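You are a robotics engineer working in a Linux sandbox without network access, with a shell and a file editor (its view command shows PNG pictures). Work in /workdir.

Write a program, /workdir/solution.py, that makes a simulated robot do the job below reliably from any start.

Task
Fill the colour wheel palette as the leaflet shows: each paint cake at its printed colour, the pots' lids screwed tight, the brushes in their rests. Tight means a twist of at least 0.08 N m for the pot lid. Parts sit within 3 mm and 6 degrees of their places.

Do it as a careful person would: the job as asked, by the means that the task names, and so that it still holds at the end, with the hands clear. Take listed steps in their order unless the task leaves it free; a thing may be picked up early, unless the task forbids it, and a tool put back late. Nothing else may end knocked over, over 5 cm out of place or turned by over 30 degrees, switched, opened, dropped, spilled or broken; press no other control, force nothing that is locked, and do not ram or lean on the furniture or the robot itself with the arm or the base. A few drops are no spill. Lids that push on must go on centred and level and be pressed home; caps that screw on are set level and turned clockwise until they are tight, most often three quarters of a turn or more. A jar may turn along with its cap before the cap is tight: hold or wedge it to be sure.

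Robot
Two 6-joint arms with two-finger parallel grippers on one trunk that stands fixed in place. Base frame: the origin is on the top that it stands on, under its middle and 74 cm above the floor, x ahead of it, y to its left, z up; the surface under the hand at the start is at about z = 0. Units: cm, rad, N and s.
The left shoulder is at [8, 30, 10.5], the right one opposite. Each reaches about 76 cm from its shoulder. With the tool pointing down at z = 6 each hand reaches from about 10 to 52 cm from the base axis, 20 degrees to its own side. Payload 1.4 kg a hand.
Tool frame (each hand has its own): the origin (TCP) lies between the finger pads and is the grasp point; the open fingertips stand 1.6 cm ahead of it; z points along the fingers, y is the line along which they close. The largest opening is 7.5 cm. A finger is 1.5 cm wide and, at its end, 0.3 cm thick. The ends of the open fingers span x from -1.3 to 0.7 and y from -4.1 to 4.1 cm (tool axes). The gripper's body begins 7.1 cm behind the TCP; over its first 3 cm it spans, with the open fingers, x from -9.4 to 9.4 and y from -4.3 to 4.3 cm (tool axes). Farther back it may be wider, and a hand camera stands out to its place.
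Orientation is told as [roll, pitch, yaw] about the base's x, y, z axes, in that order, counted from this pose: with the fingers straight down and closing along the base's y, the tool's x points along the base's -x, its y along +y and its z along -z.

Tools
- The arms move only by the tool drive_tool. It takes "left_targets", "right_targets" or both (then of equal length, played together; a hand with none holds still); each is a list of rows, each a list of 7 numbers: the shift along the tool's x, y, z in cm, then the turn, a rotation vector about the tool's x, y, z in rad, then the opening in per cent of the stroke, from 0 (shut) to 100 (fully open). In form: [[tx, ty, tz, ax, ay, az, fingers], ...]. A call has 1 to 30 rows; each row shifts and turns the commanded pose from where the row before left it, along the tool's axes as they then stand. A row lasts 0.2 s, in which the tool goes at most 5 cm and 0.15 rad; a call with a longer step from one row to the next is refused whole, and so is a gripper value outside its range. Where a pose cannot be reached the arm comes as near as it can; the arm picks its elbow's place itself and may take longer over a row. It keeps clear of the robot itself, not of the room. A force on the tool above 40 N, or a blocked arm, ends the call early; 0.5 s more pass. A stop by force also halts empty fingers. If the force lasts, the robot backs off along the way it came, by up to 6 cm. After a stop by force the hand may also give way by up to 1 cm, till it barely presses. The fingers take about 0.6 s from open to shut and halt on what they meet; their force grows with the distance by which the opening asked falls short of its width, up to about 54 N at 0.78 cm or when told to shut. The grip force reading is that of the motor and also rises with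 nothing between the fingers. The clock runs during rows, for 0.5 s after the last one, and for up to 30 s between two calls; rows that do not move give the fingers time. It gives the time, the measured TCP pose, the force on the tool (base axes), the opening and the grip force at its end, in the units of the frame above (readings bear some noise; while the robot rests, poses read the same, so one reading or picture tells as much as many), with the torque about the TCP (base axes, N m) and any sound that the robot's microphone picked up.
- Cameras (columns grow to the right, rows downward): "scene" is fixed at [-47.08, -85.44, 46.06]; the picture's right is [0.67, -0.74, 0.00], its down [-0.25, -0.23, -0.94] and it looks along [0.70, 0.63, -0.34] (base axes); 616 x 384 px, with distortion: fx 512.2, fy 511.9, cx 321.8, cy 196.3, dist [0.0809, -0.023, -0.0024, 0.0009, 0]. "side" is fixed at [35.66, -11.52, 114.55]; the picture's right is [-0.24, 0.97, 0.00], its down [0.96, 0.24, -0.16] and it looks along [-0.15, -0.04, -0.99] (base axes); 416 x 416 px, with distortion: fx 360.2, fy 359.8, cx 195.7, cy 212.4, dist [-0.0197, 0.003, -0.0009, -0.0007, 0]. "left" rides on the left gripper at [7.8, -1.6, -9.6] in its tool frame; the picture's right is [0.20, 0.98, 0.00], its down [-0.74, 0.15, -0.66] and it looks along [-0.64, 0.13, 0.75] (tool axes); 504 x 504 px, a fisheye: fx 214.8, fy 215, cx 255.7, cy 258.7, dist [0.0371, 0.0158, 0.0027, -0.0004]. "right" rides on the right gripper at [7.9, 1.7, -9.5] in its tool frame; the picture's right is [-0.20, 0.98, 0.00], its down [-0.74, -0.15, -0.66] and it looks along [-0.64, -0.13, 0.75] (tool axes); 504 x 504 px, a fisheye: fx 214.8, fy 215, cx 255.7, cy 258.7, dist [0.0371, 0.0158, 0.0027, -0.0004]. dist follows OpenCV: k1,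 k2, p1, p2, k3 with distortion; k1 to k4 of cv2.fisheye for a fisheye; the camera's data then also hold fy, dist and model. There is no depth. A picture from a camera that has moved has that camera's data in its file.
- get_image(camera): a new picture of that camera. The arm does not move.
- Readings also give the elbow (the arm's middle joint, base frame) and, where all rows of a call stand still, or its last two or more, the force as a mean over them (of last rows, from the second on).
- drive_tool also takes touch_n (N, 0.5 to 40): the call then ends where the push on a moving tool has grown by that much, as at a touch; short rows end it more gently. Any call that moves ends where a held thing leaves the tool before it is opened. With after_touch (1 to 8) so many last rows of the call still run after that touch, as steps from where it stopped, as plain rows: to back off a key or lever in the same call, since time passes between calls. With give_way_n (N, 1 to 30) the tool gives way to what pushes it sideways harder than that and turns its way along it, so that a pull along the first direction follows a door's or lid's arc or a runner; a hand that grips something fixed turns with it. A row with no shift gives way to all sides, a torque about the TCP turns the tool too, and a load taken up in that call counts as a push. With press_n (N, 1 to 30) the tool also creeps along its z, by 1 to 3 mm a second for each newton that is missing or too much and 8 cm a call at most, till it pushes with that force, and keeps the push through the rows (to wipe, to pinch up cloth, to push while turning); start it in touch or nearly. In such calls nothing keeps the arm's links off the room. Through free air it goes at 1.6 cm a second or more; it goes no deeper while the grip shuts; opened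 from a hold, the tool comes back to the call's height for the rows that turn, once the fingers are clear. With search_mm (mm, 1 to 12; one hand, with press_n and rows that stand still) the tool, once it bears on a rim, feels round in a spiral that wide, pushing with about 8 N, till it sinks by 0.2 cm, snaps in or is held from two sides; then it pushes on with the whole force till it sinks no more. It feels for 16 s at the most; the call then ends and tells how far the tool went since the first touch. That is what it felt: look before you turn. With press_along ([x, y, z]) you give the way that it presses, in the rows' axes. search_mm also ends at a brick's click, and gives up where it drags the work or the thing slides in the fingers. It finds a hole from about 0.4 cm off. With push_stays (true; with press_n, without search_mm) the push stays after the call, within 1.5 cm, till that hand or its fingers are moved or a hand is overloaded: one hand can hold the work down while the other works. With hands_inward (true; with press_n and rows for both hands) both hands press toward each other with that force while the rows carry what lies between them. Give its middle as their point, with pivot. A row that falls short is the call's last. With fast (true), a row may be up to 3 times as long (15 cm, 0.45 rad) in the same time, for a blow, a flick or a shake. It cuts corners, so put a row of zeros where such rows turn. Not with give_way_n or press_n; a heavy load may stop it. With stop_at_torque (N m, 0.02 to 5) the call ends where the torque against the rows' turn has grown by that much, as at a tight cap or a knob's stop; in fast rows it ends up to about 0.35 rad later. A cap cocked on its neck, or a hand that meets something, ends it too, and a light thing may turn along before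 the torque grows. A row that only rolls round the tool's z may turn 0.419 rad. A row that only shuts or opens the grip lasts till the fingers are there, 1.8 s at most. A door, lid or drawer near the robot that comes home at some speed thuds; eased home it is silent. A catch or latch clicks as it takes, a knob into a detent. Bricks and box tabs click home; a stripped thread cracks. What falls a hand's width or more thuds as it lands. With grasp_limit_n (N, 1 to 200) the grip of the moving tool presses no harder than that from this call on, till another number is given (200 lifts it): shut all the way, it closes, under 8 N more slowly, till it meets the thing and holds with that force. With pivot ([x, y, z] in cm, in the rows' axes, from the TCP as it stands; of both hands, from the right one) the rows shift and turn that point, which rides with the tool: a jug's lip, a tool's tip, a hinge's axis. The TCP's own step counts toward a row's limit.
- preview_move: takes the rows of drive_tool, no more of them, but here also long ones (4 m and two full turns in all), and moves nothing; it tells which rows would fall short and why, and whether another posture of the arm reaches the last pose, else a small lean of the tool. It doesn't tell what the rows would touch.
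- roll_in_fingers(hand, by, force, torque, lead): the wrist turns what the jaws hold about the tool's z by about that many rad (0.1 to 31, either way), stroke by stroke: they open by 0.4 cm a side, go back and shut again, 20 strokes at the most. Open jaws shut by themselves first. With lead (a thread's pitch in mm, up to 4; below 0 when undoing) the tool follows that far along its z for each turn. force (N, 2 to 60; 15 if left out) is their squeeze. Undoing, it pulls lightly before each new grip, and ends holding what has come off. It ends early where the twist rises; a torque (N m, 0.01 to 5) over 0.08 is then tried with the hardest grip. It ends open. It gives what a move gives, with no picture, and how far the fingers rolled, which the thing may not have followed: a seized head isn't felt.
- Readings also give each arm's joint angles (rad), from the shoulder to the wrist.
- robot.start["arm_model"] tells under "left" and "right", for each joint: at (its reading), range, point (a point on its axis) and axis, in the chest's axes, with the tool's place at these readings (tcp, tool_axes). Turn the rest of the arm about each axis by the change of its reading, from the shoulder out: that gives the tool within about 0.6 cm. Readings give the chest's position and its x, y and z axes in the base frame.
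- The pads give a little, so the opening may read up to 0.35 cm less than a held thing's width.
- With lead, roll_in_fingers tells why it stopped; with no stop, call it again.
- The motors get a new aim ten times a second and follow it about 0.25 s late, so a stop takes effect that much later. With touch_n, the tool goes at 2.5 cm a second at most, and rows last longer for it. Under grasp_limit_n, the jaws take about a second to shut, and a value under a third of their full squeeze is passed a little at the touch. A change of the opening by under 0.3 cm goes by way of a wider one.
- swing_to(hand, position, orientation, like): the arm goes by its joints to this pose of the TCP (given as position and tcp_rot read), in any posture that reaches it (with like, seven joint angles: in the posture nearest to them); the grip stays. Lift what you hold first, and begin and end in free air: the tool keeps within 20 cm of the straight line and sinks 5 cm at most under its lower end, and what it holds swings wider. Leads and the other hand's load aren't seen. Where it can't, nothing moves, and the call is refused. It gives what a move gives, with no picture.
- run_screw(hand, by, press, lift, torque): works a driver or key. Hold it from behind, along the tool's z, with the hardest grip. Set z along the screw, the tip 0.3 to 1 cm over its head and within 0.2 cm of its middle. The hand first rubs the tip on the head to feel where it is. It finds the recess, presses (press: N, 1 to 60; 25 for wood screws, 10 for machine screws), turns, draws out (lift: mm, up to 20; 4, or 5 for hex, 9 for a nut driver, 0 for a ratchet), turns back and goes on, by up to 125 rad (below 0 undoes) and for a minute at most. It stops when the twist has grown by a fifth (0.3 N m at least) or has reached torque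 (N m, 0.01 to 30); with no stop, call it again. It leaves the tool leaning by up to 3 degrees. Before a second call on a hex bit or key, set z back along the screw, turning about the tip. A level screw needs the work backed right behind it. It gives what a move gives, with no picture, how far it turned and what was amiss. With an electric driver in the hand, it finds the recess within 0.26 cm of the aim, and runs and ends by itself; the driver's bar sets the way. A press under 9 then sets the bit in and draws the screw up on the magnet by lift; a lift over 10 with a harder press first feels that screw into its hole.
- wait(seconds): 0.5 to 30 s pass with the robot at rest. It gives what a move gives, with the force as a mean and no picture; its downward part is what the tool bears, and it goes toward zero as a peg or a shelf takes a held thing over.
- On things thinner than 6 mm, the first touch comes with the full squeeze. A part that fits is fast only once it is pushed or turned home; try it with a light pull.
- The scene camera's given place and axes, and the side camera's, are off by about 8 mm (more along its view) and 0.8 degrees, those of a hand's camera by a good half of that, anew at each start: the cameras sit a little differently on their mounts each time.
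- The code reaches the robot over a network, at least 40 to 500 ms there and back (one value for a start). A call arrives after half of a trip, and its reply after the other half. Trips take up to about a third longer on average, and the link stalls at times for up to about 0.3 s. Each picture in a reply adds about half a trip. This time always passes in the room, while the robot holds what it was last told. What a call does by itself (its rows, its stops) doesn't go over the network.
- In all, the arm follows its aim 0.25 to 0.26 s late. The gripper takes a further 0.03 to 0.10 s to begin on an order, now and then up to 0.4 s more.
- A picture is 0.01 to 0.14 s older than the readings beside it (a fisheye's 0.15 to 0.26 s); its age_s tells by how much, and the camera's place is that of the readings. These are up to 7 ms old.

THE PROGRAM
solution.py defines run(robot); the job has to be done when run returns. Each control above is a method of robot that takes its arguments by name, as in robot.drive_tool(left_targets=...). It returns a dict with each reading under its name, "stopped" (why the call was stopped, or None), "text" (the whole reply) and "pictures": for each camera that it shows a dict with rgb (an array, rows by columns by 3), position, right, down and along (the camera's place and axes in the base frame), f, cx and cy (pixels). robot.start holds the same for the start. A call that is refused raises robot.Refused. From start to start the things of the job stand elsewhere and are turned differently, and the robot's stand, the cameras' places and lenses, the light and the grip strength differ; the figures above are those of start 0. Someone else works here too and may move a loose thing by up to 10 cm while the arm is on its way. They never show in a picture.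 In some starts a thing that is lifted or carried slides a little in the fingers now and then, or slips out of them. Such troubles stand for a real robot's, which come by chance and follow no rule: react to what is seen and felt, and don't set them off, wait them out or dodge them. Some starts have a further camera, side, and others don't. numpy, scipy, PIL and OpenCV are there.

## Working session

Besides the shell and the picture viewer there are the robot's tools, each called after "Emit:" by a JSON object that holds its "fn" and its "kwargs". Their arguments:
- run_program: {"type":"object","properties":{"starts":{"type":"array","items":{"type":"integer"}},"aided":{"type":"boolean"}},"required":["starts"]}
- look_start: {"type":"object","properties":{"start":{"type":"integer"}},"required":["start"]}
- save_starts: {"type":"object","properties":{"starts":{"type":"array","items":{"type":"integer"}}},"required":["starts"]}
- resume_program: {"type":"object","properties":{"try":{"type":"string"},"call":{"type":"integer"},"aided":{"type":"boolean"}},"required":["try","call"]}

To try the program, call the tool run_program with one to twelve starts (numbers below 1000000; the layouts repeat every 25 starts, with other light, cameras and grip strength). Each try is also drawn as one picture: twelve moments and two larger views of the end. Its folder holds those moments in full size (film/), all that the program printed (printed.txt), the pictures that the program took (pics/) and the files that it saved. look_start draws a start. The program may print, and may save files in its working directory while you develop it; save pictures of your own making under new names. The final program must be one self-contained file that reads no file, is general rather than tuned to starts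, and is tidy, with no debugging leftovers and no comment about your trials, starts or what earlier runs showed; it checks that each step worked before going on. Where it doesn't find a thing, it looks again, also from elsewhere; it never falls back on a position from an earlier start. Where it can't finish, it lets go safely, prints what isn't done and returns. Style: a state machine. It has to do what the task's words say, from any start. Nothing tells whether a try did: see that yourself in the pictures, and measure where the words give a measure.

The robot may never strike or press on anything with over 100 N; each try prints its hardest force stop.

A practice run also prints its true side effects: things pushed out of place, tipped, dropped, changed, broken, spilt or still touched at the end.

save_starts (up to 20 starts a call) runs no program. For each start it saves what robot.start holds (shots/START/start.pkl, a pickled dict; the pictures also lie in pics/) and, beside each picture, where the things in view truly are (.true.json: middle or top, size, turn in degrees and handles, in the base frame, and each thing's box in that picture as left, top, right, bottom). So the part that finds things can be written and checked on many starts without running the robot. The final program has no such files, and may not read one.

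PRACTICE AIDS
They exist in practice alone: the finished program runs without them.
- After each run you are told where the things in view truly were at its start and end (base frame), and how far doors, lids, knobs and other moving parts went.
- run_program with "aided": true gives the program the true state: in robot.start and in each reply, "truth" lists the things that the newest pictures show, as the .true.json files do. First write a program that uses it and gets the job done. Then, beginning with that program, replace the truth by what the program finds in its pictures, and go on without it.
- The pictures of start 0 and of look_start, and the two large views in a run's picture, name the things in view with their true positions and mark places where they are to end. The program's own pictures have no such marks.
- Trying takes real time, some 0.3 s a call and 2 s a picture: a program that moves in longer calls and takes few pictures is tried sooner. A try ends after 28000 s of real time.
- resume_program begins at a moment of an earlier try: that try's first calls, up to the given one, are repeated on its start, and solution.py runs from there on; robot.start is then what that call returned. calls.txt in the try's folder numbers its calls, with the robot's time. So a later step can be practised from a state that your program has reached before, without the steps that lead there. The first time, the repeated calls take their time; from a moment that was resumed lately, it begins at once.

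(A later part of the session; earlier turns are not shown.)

```bash
cd /workdir && cat src/d_vision.py src/e_kinematics.py src/f_paths.py
```

```text
# ------------------------------------------------------------------ pictures

class View:
    """A picture of a hand's camera, with the poses of the camera and the tool."""

    def __init__(self, picture, side, linkage, joints, opening):
        self.side, self.joints, self.opening = side, joints, opening
        self.aim(linkage)
        self.focal = np.array([picture["f"], picture["fy"]], float)
        self.middle = np.array([picture["cx"], picture["cy"]], float)
        self.dist = np.asarray(picture["dist"], float)
        self.rgb = cv2.GaussianBlur(np.asarray(picture["rgb"], np.float32), (0, 0), 0.7)

    def aim(self, linkage):
        self.tool = linkage.tool(self.joints)
        self.camera = self.tool @ linkage.mount

    @property
    def eye(self):
        return self.camera[:3, 3]

    def pixels(self, points):
        local = (points - self.eye) @ self.camera[:3, :3]
        off = np.hypot(local[..., 0], local[..., 1]) + 1e-9
        angle = np.minimum(np.arctan2(off, local[..., 2]), 1.6)
        bent = angle * np.polyval(np.r_[self.dist[::-1], 1.0], angle ** 2)
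        return self.middle + self.focal * local[..., :2] * (bent / off)[..., None]

    def colours(self, pixels):
        listed = np.asarray(pixels, np.float32).reshape(-1, 2)
        padded = np.resize(listed, (math.ceil(len(listed) / 512) or 1, 512, 2))
        found = cv2.remap(self.rgb, padded, None, cv2.INTER_CUBIC)
        return np.maximum(found.reshape(-1, 3)[:len(listed)], 0).reshape(pixels.shape[:-1] + (3,))

    def shows(self, points, margin=0.15):
        """Which points lie in the picture and, unless no margin is given, not behind the hand."""
        framed, into_tool = in_frame(self.camera, points), inv(self.tool)
        if margin is None:
            return framed
        return framed & past_hand(carry(into_tool, self.eye), carry(into_tool, points), self.opening, margin)

    def moved(self, change):
        """The same picture, with the camera's pose corrected."""
        view = copy.copy(self)
        view.tool, view.camera = change @ self.tool, change @ self.camera
        return view


def in_frame(camera, points):
    return unit(points - camera[:3, 3]) @ camera[:3, 2] > math.cos(1.05)


def past_hand(eye, points, opening, margin):
    """Which points the hand leaves in sight; all is given in the tool's frame."""
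    rays, inner = points - eye, opening / 2 - margin
    shown = np.ones(points.shape[:-1], bool)
    for axis, level in ((0, FINGER_FRONT + margin), (1, inner), (1, -inner)):
        share = (level - eye[axis]) / np.where(rays[..., axis] == 0, 1e-9, rays[..., axis])
        x, y, z = np.moveaxis(eye + rays * share[..., None], -1, 0)
        finger = ((x < FINGER_FRONT + margin + 0.01) & (z < FINGER_END + margin)
                  & (x > np.interp(z, *FINGER_BACK) - margin) & (abs(y) > inner - 0.01)
                  & (abs(y) < inner + np.interp(z, *FINGER_THICK) + 2 * margin))
        body = (axis == 0) & (z < -4.0) & (abs(y) < 8.5)
        shown &= ~((finger | body) & (share > 0) & (share < 1))
    return shown


class Fit:
    """A pose found in a picture, with the share and number of its edges that the picture bears out.

    merit also tells how strong and how near these edges are, and how likely the pose was.
    """

    def __init__(self, place, share=0.0, count=0.0, merit=0.0):
        self.place, self.share, self.count, self.merit = place, share, count, merit


def best_of(fits):
    return max(fits, key=lambda fit: fit.merit)


def edge_lines(view, place, rows):
    """Where model edges lie in a picture: pixels, inward normals, and how well the picture can show each."""
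    points = carry(place, rows[:, 0])
    pixels = view.pixels(points)
    along, inward = [view.pixels(carry(place, rows[:, 0] + 0.02 * rows[:, k])) - pixels for k in (1, 2)]
    normal = unit(along)[..., ::-1] * (1, -1)
    width = (inward * normal).sum(-1) / 0.02
    weight = np.minimum(abs(width) / 2.0, 1.0) ** 2 * (1 - 0.6 * rows[:, 3, 2])
    return pixels, normal * np.sign(width)[..., None], weight


def edge_candidates(view, pixels, normal, looks, reach):
    """Steps in colour across each model edge: their distances, and how much they are like that edge."""
    sign, inside, outside = looks.T[..., None]
    offsets = np.arange(-reach - 3, reach + 3.1, 0.5)
    line = pixels[:, None] + offsets[:, None] * normal[:, None]
    colour = sum(view.colours(line + s * normal[:, None, ::-1] * (1, -1)) for s in (-1.2, 0, 1.2)) / 3
    change = colour[:, 5:-3] - colour[:, 3:-5]
    lighter = change.mean(2)
    tint = 1.2 * inside * norm(change - lighter[..., None])
    step = np.hypot(lighter, tint)
    fitting = np.where(lighter * sign >= 0, 1.0, np.clip(3 * tint / (step + 1e-6) - 0.8, 0.15, 1.0) * inside)
    before, here, after = step[:, :-2], step[:, 1:-1], step[:, 2:]
    contrast = here / (colour[:, 5:-5].mean(2) / 2 + colour.mean((1, 2))[:, None] / 2 + 20) * (1.7 - 0.7 * (inside - outside))
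    peak = (here > before) & (here >= after) & (contrast > 0.02)
    distance = offsets[5:-5] + 0.25 * (before - after) / np.minimum(before - 2 * here + after, -1e-6)
    strength = peak * np.minimum(contrast / 0.11, 1.0) * fitting[:, 1:-1]
    if inside.any():
        own = unit(np.median(colour[inside[:, 0] > 0, -4:], axis=(0, 1)) + 10)
        alike = np.exp(-(norm(unit(colour + 10) - own) / 0.2) ** 2)
        strength *= (0.25 + 0.75 * alike[:, 9:-1]) ** inside * alike[:, 1:-9] ** (2 * outside)
    return np.where(peak, distance, 0.0), strength


def edge_evidence(view, shape, place, blockers, reach, margin):
    """For each edge in sight: how its pixel moves with the pose, its weight, and the steps in colour near it."""
    rows = shape.edges(carry(inv(place), view.eye))
    points = carry(place, rows[:, 0])
    shown = view.shows(points, margin)
    if blockers is not None:
        shown &= ~blockers.hide(view.eye, points)
    if shown.sum() < 10:
        return None
    rows, points = rows[shown], points[shown]
    pixels, normal, weight = edge_lines(view, place, rows)
    slope = np.stack([((view.pixels(points + 0.01 * axis) - pixels) * normal).sum(1) / 0.01
                      for axis in place[:3, :3].T], 1)
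    return (np.c_[slope, np.cross(rows[:, 0], slope)], weight,
            *edge_candidates(view, pixels, normal, rows[:, 3], math.ceil(reach)))


def fit_shape(views, shape, start, slack, blockers=None, reach=6.0, prior=None, margin=0.15):
    """Move a shape from its start till its edges lie on those of one or more pictures.

    slack tells how far it may well be off the prior pose, along and about its own axes.
    """
    prior = start if prior is None else prior
    stiffness = np.diag(1.0 / np.square(slack))
    place, scales = start, [reach * 0.6 ** k for k in range(6) if reach * 0.6 ** k > 2.2] + [2.0, 2.0]
    for scale in scales:
        evidence = [edge_evidence(view, shape, place, blockers, scale, margin) for view in np.atleast_1d(views)]
        if not any(evidence):
            return Fit(start)
        jacobian, weight, distance, strength = map(np.concatenate, zip(*filter(None, evidence)))
        astray, step = between(prior, place), np.zeros(6)
        for width in scale * np.array([0.7, 0.55, 0.45, 0.4]):
            left = distance - (jacobian @ step)[:, None]
            liking = strength * np.exp(-0.5 * (left / width) ** 2)
            best = liking.argmax(1), np.arange(len(left))
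            left, liking = left.T[best], liking.T[best]
            weighted = jacobian.T * liking * weight / width ** 2
            hessian = weighted @ jacobian + stiffness
            step += np.linalg.solve(hessian, weighted @ left - stiffness @ (astray + step))
        place = nudged(place, step)
    good = weight @ ((abs(left) < 0.9) & (liking > 0.05))
    unlikely = np.square(between(prior, place) / slack).sum()
    return Fit(place, good / (weight.sum() + 1e-6), good, (weight @ liking - 0.3 * unlikely) / (weight.sum() + 5))


def edge_steps(view, shape, starts, blockers=None, margin=0.15):
    """For many like poses: the step in colour across each edge, how well it shows, and its pixel."""
    middle = starts[len(starts) // 2]
    rows = shape.edges(carry(inv(middle), view.eye))
    if blockers is not None:
        rows = rows[~blockers.hide(view.eye, carry(middle, rows[:, 0]))]
    rows = rows[::max(1, len(rows) // 200)]
    pixels, normal, weight = edge_lines(view, starts, rows)
    inside, outside = view.colours(pixels + 1.3 * normal), view.colours(pixels - 1.3 * normal)
    change = (inside - outside) / ((inside + outside).mean(-1, keepdims=True) / 2 + 20)
    step = np.clip(np.where(rows[:, 3, 1], norm(change) / 2, change.mean(-1)) / 0.15, -0.5, 1)
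    return step, weight * view.shows(carry(starts, rows[:, 0]), margin), pixels


def likeliest(views, shape, starts, blockers=None, keep=3, margin=0.15):
    """Of many like poses, those few that lay a shape's edges on the strongest steps in colour."""
    steps = [edge_steps(view, shape, starts, blockers, margin) for view in np.atleast_1d(views)]
    step, shown, pixels = [np.concatenate(part, 1) for part in zip(*steps)]
    score = (step * shown).sum(1) / (shown.sum(1) + 0.2 * shown.shape[1] + 1)
    chosen = []
    for k in np.argsort(-score):
        if all(norm(pixels[k] - pixels[j]).sum() > 3 * shown.shape[1] for j in chosen):
            chosen.append(k)
            if len(chosen) == keep:
                break
    return starts[chosen]


def best_fit(views, shape, starts, slack, blockers=None, reach=6.0, keep=3, prior=None, margin=0.15):
    return best_of(fit_shape(views, shape, start, slack, blockers, reach, prior, margin)
                   for start in likeliest(views, shape, starts, blockers, keep, margin))


def spread_round(place, **ranges):
    """Poses on a grid about a pose: x, y, z, yaw and so on, each as (farthest, step) in its axes."""
    axes = []
    for name in ("x", "y", "z", "roll", "pitch", "yaw"):
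        farthest, step = ranges.get(name, (0, 1))
        axes.append(step * np.arange(-round(farthest / step), round(farthest / step) + 1))
    grid = np.array(list(itertools.product(*axes)), float)
    return place @ pose(grid[:, :3], turn(grid[:, 3:]))



# ------------------------------------------------------------------ the arms' geometry

SIDES = {"right": 1, "left": -1}
SHOULDER, UPPER_ARM, FOREARM, FOREARM_BEND = (2.066, 0.0, 10.435), 26.422, 25.158, -0.2408
WRIST, HAND = 7.347, (4.404, 0.0, 16.66)
JOINT_WEIGHTS = np.array([35.0, 35.0, 30.0, 18.0, 14.0, 7.0])


def link_frames(joints):
    """Frames of the upper arm, forearm, wrist and tool, seen from the arm's foot."""
    q = np.moveaxis(np.asarray(joints, float), -1, 0)
    upper = pose(rotation=about(2, q[0])) @ pose(SHOULDER, about(1, q[1]))
    fore = upper @ pose(UPPER_ARM * UP, about(1, q[2] + FOREARM_BEND))
    wrist = fore @ pose(FOREARM * UP, about(1, q[3] - FOREARM_BEND))
    return upper, fore, wrist, wrist @ pose(WRIST * UP, about(0, q[4]) @ about(2, q[5])) @ pose(HAND)


def solve_joints(tool):
    """Joint angles, elbow up, for tool poses seen from the arm's foot; nan where out of reach."""
    knuckle = tool[..., :3, 3] - tool[..., :3, :3] @ np.array(HAND)
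    swing = np.arctan2(knuckle[..., 1], knuckle[..., 0])
    m = about(2, -swing) @ tool[..., :3, :3]
    lean = np.arctan2(m[..., 0, 2], m[..., 2, 2]) % (2 * math.pi)
    out = norm(knuckle[..., :2]) - SHOULDER[0] - WRIST * np.sin(lean)
    up = knuckle[..., 2] - SHOULDER[2] - WRIST * np.cos(lean)
    cosine = (out ** 2 + up ** 2 - UPPER_ARM ** 2 - FOREARM ** 2) / (2 * UPPER_ARM * FOREARM)
    bend = np.arccos(np.where(abs(cosine) <= 1, cosine, np.nan))
    lift = np.arctan2(out, up) - np.arctan2(FOREARM * np.sin(bend), UPPER_ARM + FOREARM * np.cos(bend))
    elbow = bend - FOREARM_BEND
    return np.stack([swing, lift, elbow, lean - lift - elbow, -np.arcsin(np.clip(m[..., 1, 2], -1, 1)),
                     np.arctan2(m[..., 1, 0], m[..., 1, 1])], -1)


class Linkage:
    """An arm as it truly stands: its readings are off by what the pictures show."""

    DOUBT = np.r_[[0.025] * 6, [0.3] * 3, [0.012] * 3, [0.008] * 3]

    def __init__(self, side):
        sign = SIDES[side]
        self.foot = flat(6.0, -30.0 * sign)
        self.low = np.array([-2.58 if sign > 0 else -3.01, -1.53, 0.04, -1.53, -1.53, -2.05])
        self.high = np.array([3.01 if sign > 0 else 2.58, 2.05, 3.05, 1.53, 1.53, 2.05])
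        self.lens = pose((7.8, 1.64 * sign, -9.65),
                         turn((-0.515, -0.633, 1.69) if sign > 0 else (-0.599, -0.488, 1.304)))
        self.barred, self.shunned = [], []
        self.set_errors(np.zeros(len(self.DOUBT)))

    def set_errors(self, errors):
        """Offsets of the joints, of the foot, and of the camera's bearing."""
        self.errors, self.offsets = errors, errors[:6]
        self.base = nudged(self.foot, errors[6:12])
        self.mount = pose(rotation=turn(errors[12:])) @ self.lens

    def frames(self, joints):
        return [self.base @ frame for frame in link_frames(joints + self.offsets)]

    def tool(self, joints):
        return self.frames(joints)[-1]

    def joints(self, tool):
        return solve_joints(inv(self.base) @ tool) - self.offsets

    def room(self, joints):
        """How far the joints are from a stop, the arm's own axis or a barred posture; below zero if out of reach."""
        leans = np.cumsum(joints[..., 1:4], -1) + (0.0, FOREARM_BEND, 0.0)
        outward = np.sin(leans) @ (UPPER_ARM, FOREARM, WRIST) + SHOULDER[0]
        stops = np.minimum(joints - self.low, self.high - joints).min(-1)
        for posture in self.barred:
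            stops = np.minimum(stops, (norm((joints - posture) * JOINT_WEIGHTS) - 2.5) / 20.0)
        return np.nan_to_num(np.minimum(stops, (outward - 4.0) / 20.0), nan=-1.0)

    def dislike(self, joints):
        """How near the joints are to postures in which something went wrong."""
        return sum((np.exp(-(norm((joints - posture) * JOINT_WEIGHTS) / 6.0) ** 2) for posture in self.shunned),
                   np.zeros(joints.shape[:-1]))


class Sighting:
    """Some points of the palette, and where the camera saw them at some joint readings."""

    def __init__(self, view, place):
        points = PALETTE.edges(carry(inv(place), view.eye))[:, 0]
        points = points[view.shows(carry(place, points))]
        chosen = [points[0]]
        for _ in range(7):
            chosen.append(points[norm(points[:, None] - np.array(chosen)).min(1).argmax()])
        self.side, self.joints, self.points = view.side, view.joints, np.array(chosen)
        self.rays = unit(carry(inv(view.camera) @ place, self.points))

    def misfit(self, linkage, place):
        camera = linkage.tool(self.joints) @ linkage.mount
        return unit(carry(inv(camera) @ place, self.points)) - self.rays


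def calibrate(linkages, sightings, palette, moves):
    """Set the arms' errors so that all sightings agree; the palette was moved before those listed.

    Gives the misfit that is left, in pixels, and the palette's last pose.
    """
    count = len(Linkage.DOUBT)
    spells = np.searchsorted(sorted(moves), np.arange(len(sightings)), "right")

    def misfit(values):
        for k, side in enumerate(SIDES):
            linkages[side].set_errors(values[k * count:(k + 1) * count] * Linkage.DOUBT)
        places = [flat(x, y, 0.0, yaw) for x, y, yaw in values[2 * count:].reshape(-1, 3)]
        seen = np.array([s.misfit(linkages[s.side], places[k]) for s, k in zip(sightings, spells)]) / 0.004
        tamed = seen / (1 + np.square(seen).mean((1, 2), keepdims=True)) ** 0.25
        return np.r_[tamed.ravel(), values[:2 * count]]

    start = np.r_[np.zeros(2 * count), np.tile([*palette[:2, 3], yaw_of(palette)], len(moves) + 1)]
    values = least_squares(misfit, start, max_nfev=25, xtol=1e-4, ftol=1e-4).x
    left = math.sqrt(3 * np.square(misfit(values)[:-2 * count]).mean())
    return left, flat(values[-3], values[-2], 0.0, values[-1])


def explain(linkages, sightings, palette, moves):
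    """Calibrate; where the sightings disagree, see whether a move of the palette between two explains it."""
    left, place = calibrate(linkages, sightings, palette, moves)
    if left > 1.3:
        less, move = min((calibrate(linkages, sightings, palette, moves + [k])[0], k)
                         for k in range(1, len(sightings)) if k not in moves)
        if less < 0.65 * left:
            moves.append(move)
        left, place = calibrate(linkages, sightings, palette, moves)
    return left, place


def find_lens(views, lens):
    """The camera's true place on the hand, from the outline of the open fingers."""
    found = []
    for view in views:
        shape = finger_shape(view.opening)
        start = view.camera @ inv(lens)
        starts = spread_round(start, x=(1.2, 0.2), y=(1.2, 0.15), z=(1.2, 0.3))
        best = best_fit(view, shape, starts, [0.5] * 3 + [0.004] * 3, reach=5.0, margin=None)
        found.append((best.share, between(lens, inv(best.place) @ view.camera)))
    good = max(share for share, _ in found) - 0.15
    return nudged(lens, np.median([step for share, step in found if share >= good], axis=0))


# ------------------------------------------------------------------ keeping clear

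class Setback(Exception):
    """A step did not go as it should."""


FIXTURES = [(np.eye(4), 6.1, 6.1, 6.1, 0.0, 4.5), (np.eye(4), 5.0, 5.0, 5.0, 0.0, 9.5),
            (pose(8.0 * UP, about(1, -0.3)), 3.0, 3.0, 3.0, 0.0, 70.0)]
FIXTURES += [item for y in (-30.0, 30.0) for item in ((flat(6.0, y), 3.7, 10.0, 0.0, 0.0, 0.3),
                                                      (flat(6.0, y), 4.6, 4.6, 4.6, 0.0, 13.0))]
KEEP_OUTS = [(flat(6.0, y), 4.4, 11.0, 0.5, 0.0, 6.7) for y in (-30.0, 30.0)]
LOW_THINGS = (np.eye(4), 200.0, 200.0, 0.0, 0.0, 4.0)


def finger_balls(opening):
    balls = []
    for z in (1.47, 1.1, 0.6, 0.0, -0.8, -1.7, -2.8, -4.0, -5.4):
        radius, back = np.interp(z, *FINGER_THICK) / 2, np.interp(z, *FINGER_BACK)
        count = math.ceil((FINGER_FRONT - back) / max(0.55, 3.2 * radius)) + 1
        balls += [(x, side * (opening / 2 + radius), z, radius) for side in (1, -1)
                  for x in np.linspace(back + radius, FINGER_FRONT - radius, count)]
    return np.array(balls)


class Body:
    """An arm as balls (x, y, z, radius) that ride on its links, with what it holds."""

    UPPER = np.array([(0, 0, z, radius) for z, radius in ((13, 4.3), (17.5, 4.5), (22, 5.2), (26.4, 5.8))])
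    FORE = np.array([(0.245 * z - 6.2, 0, z, 5.0) for z in (1.5, 6, 11, 16, 21, 25.2)])
    WRIST = np.array([(-5.0, 0, 7.3, 4.0), (-7.5, 0, 7.3, 4.0), (0, 0, 4.0, 4.0)])
    RAIL = [(x, y, -7.4, 2.3) for x in (-7.6, -4.4, -1.0) for y in (-2.6, 0.0, 2.6)]
    BARREL = [(-4.4, 0, z, 3.7) for z in (-10.5, -13.5, -16.7)]

    def __init__(self, linkage, opening, load=None):
        self.linkage = linkage
        aside = linkage.lens[1, 3]
        camera = [(8.4, aside * 1.05, -10.3, 1.9), (5.0, aside * 0.8, -11.0, 1.3), (1.8, aside * 0.5, -11.4, 1.5)]
        held = np.zeros((0, 4)) if load is None else np.c_[load, np.zeros(len(load))]
        self.groups = (self.UPPER, self.FORE, self.WRIST,
                       np.concatenate([self.RAIL, self.BARREL, camera, finger_balls(opening), held]))
        self.radii = np.concatenate([group[:, 3] for group in self.groups])

    def centres(self, joints):
        frames = self.linkage.frames(joints)
        return np.concatenate([carry(f, group[:, :3]) for f, group in zip(frames, self.groups)], -2)

    def solids(self, joints):
        """The arm as a few upright cans, for the other arm to keep clear of."""
        big = self.radii > 1.0
        return [(pose(centre), radius, radius, radius, -radius, radius)
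                for centre, radius in zip(self.centres(joints)[big], self.radii[big])]

    def gaps(self, joints, solids):
        """Each ball's gap to the solids, the table and the arm's own upper link."""
        centres = self.centres(joints)
        gaps = np.minimum(solids.gap(centres, 10.0), centres[..., 2])
        hand = len(self.UPPER) + len(self.FORE) + len(self.WRIST)
        local = carry(inv(self.linkage.frames(joints)[0]), centres[..., hand:, :])
        from_shoulder = norm(local) - 5.8
        local[..., 2] -= np.clip(local[..., 2], 0.0, UPPER_ARM)
        gaps[..., hand:] = np.minimum(gaps[..., hand:], np.minimum(norm(local) - 4.4, from_shoulder))
        return gaps - self.radii

    def clearance(self, joints, solids):
        return self.gaps(joints, solids).min(-1)


JOINT_MARGIN = 0.05


def moved_joints(linkage, joints, shift):
    """Joints for a shift of the tool; where the wrist is at its stop, the tool leans instead."""
    found = linkage.joints(shifted(linkage.tool(joints), shift))
    return np.clip(found, linkage.low + JOINT_MARGIN, linkage.high - JOINT_MARGIN)


def waypoints(linkage, joints, other):
    """Postures above a posture and drawn in from it, also swung round to another one's side."""
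    outward = (linkage.tool(joints)[:3, 3] - linkage.base[:3, 3]) * (1, 1, 0)
    radius, found = norm(outward), []
    for rise, limits in ((2, (0, 99)), (4, (0, 99)), (7, (0, 99)), (3, (0, radius - 4)), (6, (0, radius - 9)),
                         (5, (24, 32)), (9, (24, 32)), (8, (18, 21)), (12, (18, 21)), (8, (12, 14))):
        change = np.clip(radius, *limits) - radius
        via = moved_joints(linkage, joints, unit(outward) * change + rise * UP)
        found += [via, np.r_[other[0], via[1:]]]
    return [via for via in found if linkage.room(via) > 0]


def steps_between(a, b):
    return np.linspace(a, b, int(norm((b - a) * JOINT_WEIGHTS) / 1.2) + 4)


def shortest_way(nodes, clear):
    """The shortest clear way from the first posture to the second, by way of any others."""
    costs = norm((nodes[:, None] - nodes) * JOINT_WEIGHTS) + 8.0
    checked = set()
    while True:
        lengths, before = dijkstra(costs, indices=0, return_predecessors=True)
        if not np.isfinite(lengths[1]):
            return None
        order = [1]
        while order[0]:
            order.insert(0, before[order[0]])
        for a, b in zip(order, order[1:]):
            if (a, b) not in checked and not clear(steps_between(nodes[a], nodes[b])).all():
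                costs[a, b] = costs[b, a] = np.inf
                break
            checked.add((a, b))
        else:
            return list(nodes[order[1:]])


def groped_way(start, goal, clear):
    """Postures on a way out of a tight spot, found by growing a tree of random steps from each end."""
    random = np.random.default_rng(0)
    trees = [[start]], [[goal]]

    def reach(tree, target):
        branch = tree[norm((np.array([way[-1] for way in tree]) - target) * JOINT_WEIGHTS).argmin()]
        steps = steps_between(branch[-1], target)
        free = np.r_[clear(steps), False].argmin()
        if free == len(steps):
            tree.append(branch + [target])
        elif free > 2 and clear(steps_between(branch[-1], steps[free - 2])).all():
            tree.append(branch + [steps[free - 2]])
        return free == len(steps)

    for count in range(1500):
        tree, other = trees[count % 2], trees[1 - count % 2]
        target = tree[random.integers(len(tree))][-1] + random.normal(size=6) * random.uniform(1, 9) / JOINT_WEIGHTS
        if reach(tree, target) and reach(other, target):
            return tree[-1][1:] + other[-1][1:-1]
    return []


def find_route(body, start, goal, solids, lower_solids):
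    """A clear way for the arm as a list of joint angles; if need be, a tighter one past fewer solids."""
    linkage = body.linkage
    ends = linkage.tool(np.array([start, goal]))[:, :3, 3]
    least_room = min(JOINT_MARGIN, linkage.room(start), linkage.room(goal)) - 1e-6

    def test(obstacles, margin, slope):
        end_gaps = body.gaps(np.array([start, goal]), obstacles)

        def clear(joints):
            away = norm(linkage.tool(joints)[:, None, :3, 3] - ends)
            needed = np.minimum((end_gaps - 0.25 + slope * away[..., None]).min(1), margin)
            return (body.gaps(joints, obstacles) > needed).all(1) & (linkage.room(joints) > least_room)
        return clear

    vias = np.array(waypoints(linkage, start, goal) + waypoints(linkage, goal, start)).reshape(-1, 6)
    for clear in (test(solids, 1.8, 0.2), test(lower_solids, 1.4, 0.12)):
        route = shortest_way(np.r_[[start, goal], vias[clear(vias)]], clear)
        if route is not None:
            return route
    route = shortest_way(np.array([start, goal] + groped_way(start, goal, clear)), clear)
    if route is None:
        raise Setback("no clear way for the arm")
    return route
```

```bash
cd /workdir && cat src/g_arm.py src/h_finding.py
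```

```text
# ------------------------------------------------------------------ moving an arm

class Arm:
    """Drives one arm by its joints, leading each by as much as its friction holds it back."""

    FRICTION = np.array([0.005, 0.0144, 0.014, 0.011, 0.012, 0.010])
    LEANING_FRICTION = np.array([0.0, 0.014, 0.0, 0.0, 0.0, 0.0])
    PLAY = np.array([0.0022, 0.0003, 0.0003, 0.0012, 0.0014, 0.0012])
    SCATTER = np.array([0.0016, 0.004, 0.003, 0.0024, 0.0026, 0.0022])
    ZERO = np.array([0, 0, 0, 0, math.pi / 2, 0])
    TIPS = flat(0, 0, FINGER_END)

    def __init__(self, robot, side):
        self.robot, self.side = robot, side
        self.nominal, self.linkage = Linkage(side), Linkage(side)
        self.signs = np.where([1, 0, 0, 0, 1, 1], SIDES[side], 1)
        self.fingers = 100.0
        self.kind = self.hold = self.width = None
        self.sense, self.lessons = np.zeros(6), np.zeros((2, 6))
        self.leads = np.array([-self.FRICTION, self.FRICTION])
        self.read(robot.start)
        self.aim, self.adrift, self.calibrated = self.joints, True, False

    def read(self, reply):
        """Take the readings; each link stays behind its motor by the play in its gears."""
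        motors = (np.delete(reply[self.side + "_joint angles"], 2) - self.ZERO) * self.signs
        self.joints = motors - self.PLAY * self.sense
        self.opening = reply[self.side + "_opening"]
        self.twist = reply[self.side + "_ft_torque"][2]

    @property
    def tool(self):
        return self.linkage.tool(self.joints)

    def body(self):
        load = None if self.kind is None else carry(self.hold, self.kind.hull)
        return Body(self.linkage, max(self.opening, self.fingers * FULL_OPENING / 100), load)

    def look(self):
        picture = self.robot.get_image(camera=self.side)["pictures"][self.side]
        return View(picture, self.side, self.linkage, self.joints, self.opening)

    def rows_to(self, aim, pace, ramp=1):
        """Rows that take the command along the joints' straight way to a new aim, easing in and out."""
        poses = self.nominal.tool(np.linspace(self.aim, aim, 9))
        steps = np.array([between(a, b) for a, b in zip(poses, poses[1:])])
        length = 8 * max(norm(steps[:, :3]).max() / pace, norm(steps[:, 3:]).max() / 0.14)
        speeds = np.ones(1) / ramp
        while speeds.sum() < length:
            count = np.arange(1, len(speeds) + 2)
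            speeds = np.minimum(np.minimum(count, count[::-1]) / ramp, 1)
        shares = np.r_[0, speeds.cumsum() / speeds.sum()]
        poses = self.nominal.tool(self.aim + np.outer(shares, aim - self.aim))
        self.aim = aim
        return [[*map(float, between(a, b)), self.fingers] for a, b in zip(poses, poses[1:])]

    def still(self, count=1):
        return [[0.0] * 6 + [self.fingers]] * count

    def drive(self, rows, **options):
        for first in range(0, len(rows), 30):
            reply = self.robot.drive_tool(**{self.side + "_targets": rows[first:first + 30]}, **options)
            self.read(reply)
            if reply["stopped"] or "out of reach" in reply["text"]:
                self.aim, self.adrift = self.joints, True
                raise Setback("the %s arm fell short: %s" % (self.side, reply["stopped"] or "out of reach"))

    def anchor(self):
        """Rows are steps from the last command; after a stop, set that command anew where the arm stands."""
        tool = self.nominal.tool(self.joints)
        try:
            reply = self.robot.swing_to(
                hand=self.side, position=tool[:3, 3].tolist(),
                orientation=Rotation.from_matrix(tool[:3, :3] @ TOOL_DOWN).as_euler("xyz").tolist(),
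                like=np.insert(self.joints * self.signs + self.ZERO, 2, 0.0).tolist())
        except self.robot.Refused:
            return
        self.aim, self.adrift = self.joints, bool(reply["stopped"])
        self.read(reply)

    def can_follow(self, route):
        """Ask whether the robot would let the arm go a way; a posture that it would not is barred."""
        path = np.concatenate([steps_between(a, b) for a, b in zip([self.aim] + route, route)])
        path = path[np.linspace(0, len(path) - 1, min(len(path), 31)).round().astype(int)]
        poses = self.nominal.tool(path)
        rows = [[*map(float, between(a, b)), self.fingers] for a, b in zip(poses, poses[1:])]
        short = re.search(r"fall short: rows? (\d+)", self.robot.preview_move(**{self.side + "_targets": rows})["text"])
        if short:
            self.linkage.barred.append(path[min(int(short[1]), len(rows))])
        return not short

    def rows_through(self, path, pace, ramp=1):
        """Rows through a list of joint angles. A joint that is not to move rests on half its lead."""
        here, rows = self.joints, []
        for there in path:
            moving = abs(there - here) > 0.0007
            self.sense = np.where(moving, np.sign(there - here), self.sense)
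            friction = (self.leads[1] - self.leads[0]) / 2 + self.LEANING_FRICTION * np.sin(there)
            lead = self.leads.mean(0) + self.sense * np.where(moving, 1.0, 0.5) * friction
            if ramp == 1 and abs(here + lead - self.aim).max() > 0.012 and abs(there - here).max() > 0.015:
                rows += self.rows_to(here + lead, 4.5)
            rows += self.rows_to(np.clip(there + lead, self.nominal.low, self.nominal.high), pace, ramp)
            here = there
        return rows

    def creep(self, path, pace=1.2, learn=True):
        """Follow a short path slowly, and learn from where it ends how much lead the joints need."""
        last = ([self.joints] + path)[-2]
        self.drive(self.rows_through(path, pace) + self.still())
        taught = np.array([self.sense < 0, self.sense > 0]) & (abs(path[-1] - last) > 0.0007) & learn
        self.lessons += taught
        self.leads += taught * np.clip(path[-1] - self.joints, -0.012, 0.012) / np.minimum(self.lessons + 1, 4)

    def trim(self, goal, point, twist):
        """Correct a point's pose with those few joints that promise the smallest miss."""
        def miss(joints):
            now = self.linkage.tool(joints) @ point
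            return np.r_[goal[:3, 3] - now[:3, 3], turn_of(goal[:3, :3] @ now[:3, :3].T)] * (1, 1, 0.4, 0.8, 0.8, twist)

        error = miss(self.joints)
        slopes = np.array([error - miss(self.joints + 0.001 * axis) for axis in np.eye(6)]) / 0.001
        least, best = error @ error, None
        for chosen in map(list, itertools.chain(*[itertools.combinations(range(6), n) for n in (1, 2, 3, 4)])):
            steps = np.zeros(6)
            steps[chosen] = np.linalg.lstsq(slopes[chosen].T, error, rcond=0.01)[0]
            jump = np.maximum(2 * self.PLAY - abs(steps), 0) * (steps * self.sense < 0)
            scatter = np.hypot(self.SCATTER * np.minimum(0.6 + abs(steps) / 0.015, 1), jump) * norm(slopes)
            expected = np.square(error - steps @ slopes).sum() + 0.7 * np.square(scatter[chosen]).sum()
            if expected < least and self.linkage.room(self.joints + steps) > 0.025:
                least, best = expected, steps
        return norm(error), best

    def settle(self, goal, point, within, twist=0.3, tries=3):
        """Bring a point that rides on the tool to a pose."""
        for _ in range(tries):
            error, steps = self.trim(goal, point, twist)
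            if error < within or steps is None:
                break
            self.creep([self.joints + steps])

    def line(self, start, shift):
        """Joint angles along a straight shift of the tool."""
        count = math.ceil(norm(shift) / 1.5)
        path = [moved_joints(self.linkage, start, shift * k / count) for k in range(1, count + 1)]
        return [joints for joints in path if np.isfinite(joints).all()] or [start]

    def rise(self, height):
        """Lift the hand straight up; it goes on after a stop, as this is the way out of trouble."""
        top = self.tool[2, 3] + height
        for _ in range(3):
            try:
                return self.creep(self.line(self.joints, (top - self.tool[2, 3]) * UP), 1.6, False)
            except Setback:
                continue

    def travel(self, goal, solids):
        """Go to a posture; an empty hand also stays above whatever may lie about unseen."""
        if self.adrift:
            self.anchor()
        wider = Solids(solids.items + [LOW_THINGS] * (self.kind is None))
        for _ in range(8):
            if self.linkage.room(goal) < 0:
                break
            route = find_route(self.body(), self.joints, goal, wider, solids)
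            if self.can_follow(route):
                self.lessons = np.minimum(self.lessons, 2)
                return self.drive(self.rows_through(route, 4.6, 3) + self.still(3))
        raise Setback("the place is out of reach")

    def open_to(self, opening):
        self.fingers = float(np.clip(100 * opening / FULL_OPENING, 0, 100))

    def spread(self, opening):
        """Open the fingers where the hand stands."""
        self.open_to(opening)
        for _ in range(3):
            try:
                return self.drive(self.still(2))
            except Setback:
                continue

    def shut(self, force):
        self.fingers = 0.0
        self.drive(self.still(2), grasp_limit_n=force)

    def holds(self):
        return self.kind is not None and abs(self.opening - self.width + 0.15) < 0.5


def outlooks(side, count=7000):
    """A wide choice of tool poses from which a hand's camera looks down on the table."""
    draw = np.random.default_rng(SIDES[side] + 1).uniform
    swing, radius = draw(-2.4, 2.4, count), draw(12, 56, count)
    rotation = (about(2, swing) @ about(1, math.pi - draw(-0.4, 0.8, count))
                @ about(0, draw(-0.35, 0.35, count)) @ about(2, draw(-1.8, 1.8, count)))
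    position = np.c_[radius * np.cos(swing), radius * np.sin(swing), draw(8.5, 20, count)]
    linkage = Linkage(side)
    joints = solve_joints(pose(position, rotation))
    downward = (rotation @ linkage.lens[:3, 2])[:, 2] < -0.3
    return joints[downward & (linkage.room(joints) > 0.08)]


def sharpness(linkage, joints, points):
    """For each posture and point: the cm of table per pixel with which the camera would see it."""
    tools = linkage.tool(joints)
    local = carry(inv(tools), points)
    shown = in_frame(linkage.mount, local) & past_hand(linkage.mount[:3, 3], local, FULL_OPENING, 0.8)
    return np.where(shown, grain((tools @ linkage.mount)[:, None, :3, 3], points), np.inf)


# ------------------------------------------------------------------ finding the palette and the leaflet

class Overhead:
    """A picture redrawn as from above, for things at one height."""

    STEP = 0.2

    def __init__(self, view, height, coarsest=0.3):
        steps = np.arange(-50, 50, self.STEP)
        rough = view.eye * (1, 1, 0) + np.stack(np.meshgrid(steps[::10], steps[::10], [height]), -1)[:, :, 0]
        seen = rough[self.usable(view, rough, coarsest)]
        low, high = (seen.min(0) - 3, seen.max(0) + 3) if len(seen) else (view.eye - 6, view.eye + 6)
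        axes = [np.arange(low[k], high[k], self.STEP) for k in (0, 1)]
        self.points = np.stack(np.meshgrid(*axes, [height]), -1)[:, :, 0]
        self.shown = self.usable(view, self.points, coarsest)
        self.rgb = cv2.remap(view.rgb, view.pixels(self.points).astype(np.float32), None, cv2.INTER_LINEAR)

    @staticmethod
    def usable(view, points, coarsest):
        return view.shows(points) & (grain(view.eye, points) < coarsest)

    def offsets(self, reach):
        """A square of offsets as complex numbers, to draw a pattern on."""
        steps = self.STEP * np.arange(-round(reach / self.STEP), round(reach / self.STEP) + 1)
        return steps + 1j * steps[:, None]

    @staticmethod
    def match(field, pattern):
        """The mean of a complex field times a pattern, round each point."""
        pattern = pattern / abs(pattern).sum()
        (a, b), (c, d) = [[cv2.filter2D(part.astype(np.float32), -1, piece.astype(np.float32))
                           for piece in (pattern.real, pattern.imag)] for part in (field.real, field.imag)]
        return a - d + 1j * (b + c)

    def peaks(self, score, least, apart, most):
        size = 2 * round(apart / self.STEP) + 1
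        score = np.where(self.shown, score, 0).astype(np.float32)
        found = np.argwhere((score >= cv2.dilate(score, np.ones((size, size)))) & (score > least))
        return sorted(map(tuple, found), key=lambda at: -score[at])[:most]


def grain(eye, points):
    """The cm of table that a pixel covers."""
    rays = points - eye
    far = norm(rays)
    return far / 215 / np.sqrt(np.maximum(-rays[..., 2] / far, 1e-3))


PALETTE_SLACK = [2.0, 2.0, 1.0, 0.06, 0.06, 0.08]


def is_palette(fit):
    return fit.share > 0.55 and fit.count > 60


def search_palette(view, blockers=None):
    """Find the palette anywhere in a picture, by the hues that go round its wheel; the camera may lean."""
    above = Overhead(view, BOARD_TOP)
    hue = above.rgb @ np.exp(2j * math.pi * np.arange(3) / 3) / (above.rgb.sum(-1) + 30) * above.shown
    offsets = above.offsets(4.6)
    score = above.match(hue, np.conj(offsets) / (abs(offsets) + 1e-6) * (abs(abs(offsets) - 3.85) < 0.7))
    for at in above.peaks(abs(score), 0.05, 4.0, 2):
        wheel, fits = flat(*above.points[at], -np.angle(score[at]) - 0.1), []
        for leans, depths in (({}, (0.0,)), (dict(roll=(0.08, 0.08), pitch=(0.08, 0.08)), (0.1, -0.1, 0.0, 0.2, -0.2))):
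            for depth in depths:
                middle = shifted(wheel, depth * (wheel[:3, 3] - view.eye))
                starts = spread_round(middle, x=(0.9, 0.45), y=(0.9, 0.45), yaw=(0.28, 0.04), **leans)
                fits.append(best_fit(view, PALETTE, starts @ flat(*-WHEEL, -BOARD_TOP), PALETTE_SLACK, blockers, 9.0))
                if is_palette(fits[-1]) and fits[-1].share > 0.7:
                    return fits[-1]
        if is_palette(best_of(fits)):
            return best_of(fits)
    return None


def follow_palette(view, place, blockers=None):
    """Find the palette near where it was, or else anywhere in the picture."""
    fit = fit_shape(view, PALETTE, place, PALETTE_SLACK, blockers, 6.0)
    if fit.share < 0.72:
        starts = spread_round(place, x=(2.4, 0.3), y=(2.4, 0.3), yaw=(0.06, 0.03))
        fit = best_of([fit, best_fit(view, PALETTE, starts, PALETTE_SLACK, blockers, 9.0)])
    stayed = norm(between(place, fit.place) * (1, 1, 1, 15, 15, 15)) < 0.6 and fit.share > 0.42 and fit.count > 45
    return fit if is_palette(fit) or stayed else search_palette(view, blockers)


def behind_palette(palette):
    """The middle of the palette's far edge, with y pointing away from the robot."""
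    away = flat(0, 0, 0, 0.0 if palette[:2, 1] @ palette[:2, 3] > 0 else math.pi)
    return palette @ away @ flat(0, BOARD_HALF[1])


def search_leaflet(views, palette, farthest):
    """Find the leaflet that stands behind the palette; all pictures have their say."""
    place = behind_palette(palette) @ flat(0, 5.0)
    for ranges in (dict(x=(12, 6), y=(farthest, 0.25), yaw=(0.14, 0.02)), dict(x=(24, 0.25)),
                   dict(x=(0.6, 0.2), y=(0.6, 0.2), yaw=(0.03, 0.01))):
        starts = spread_round(place, **ranges)
        steps, shown = np.concatenate([edge_steps(view, LEAFLET, starts)[:2] for view in views], -1)
        score = (steps * shown).sum(1) / (shown.sum(1) + 60)
        place = starts[score.argmax()]
    return place if score.max() > 0.55 else None
```

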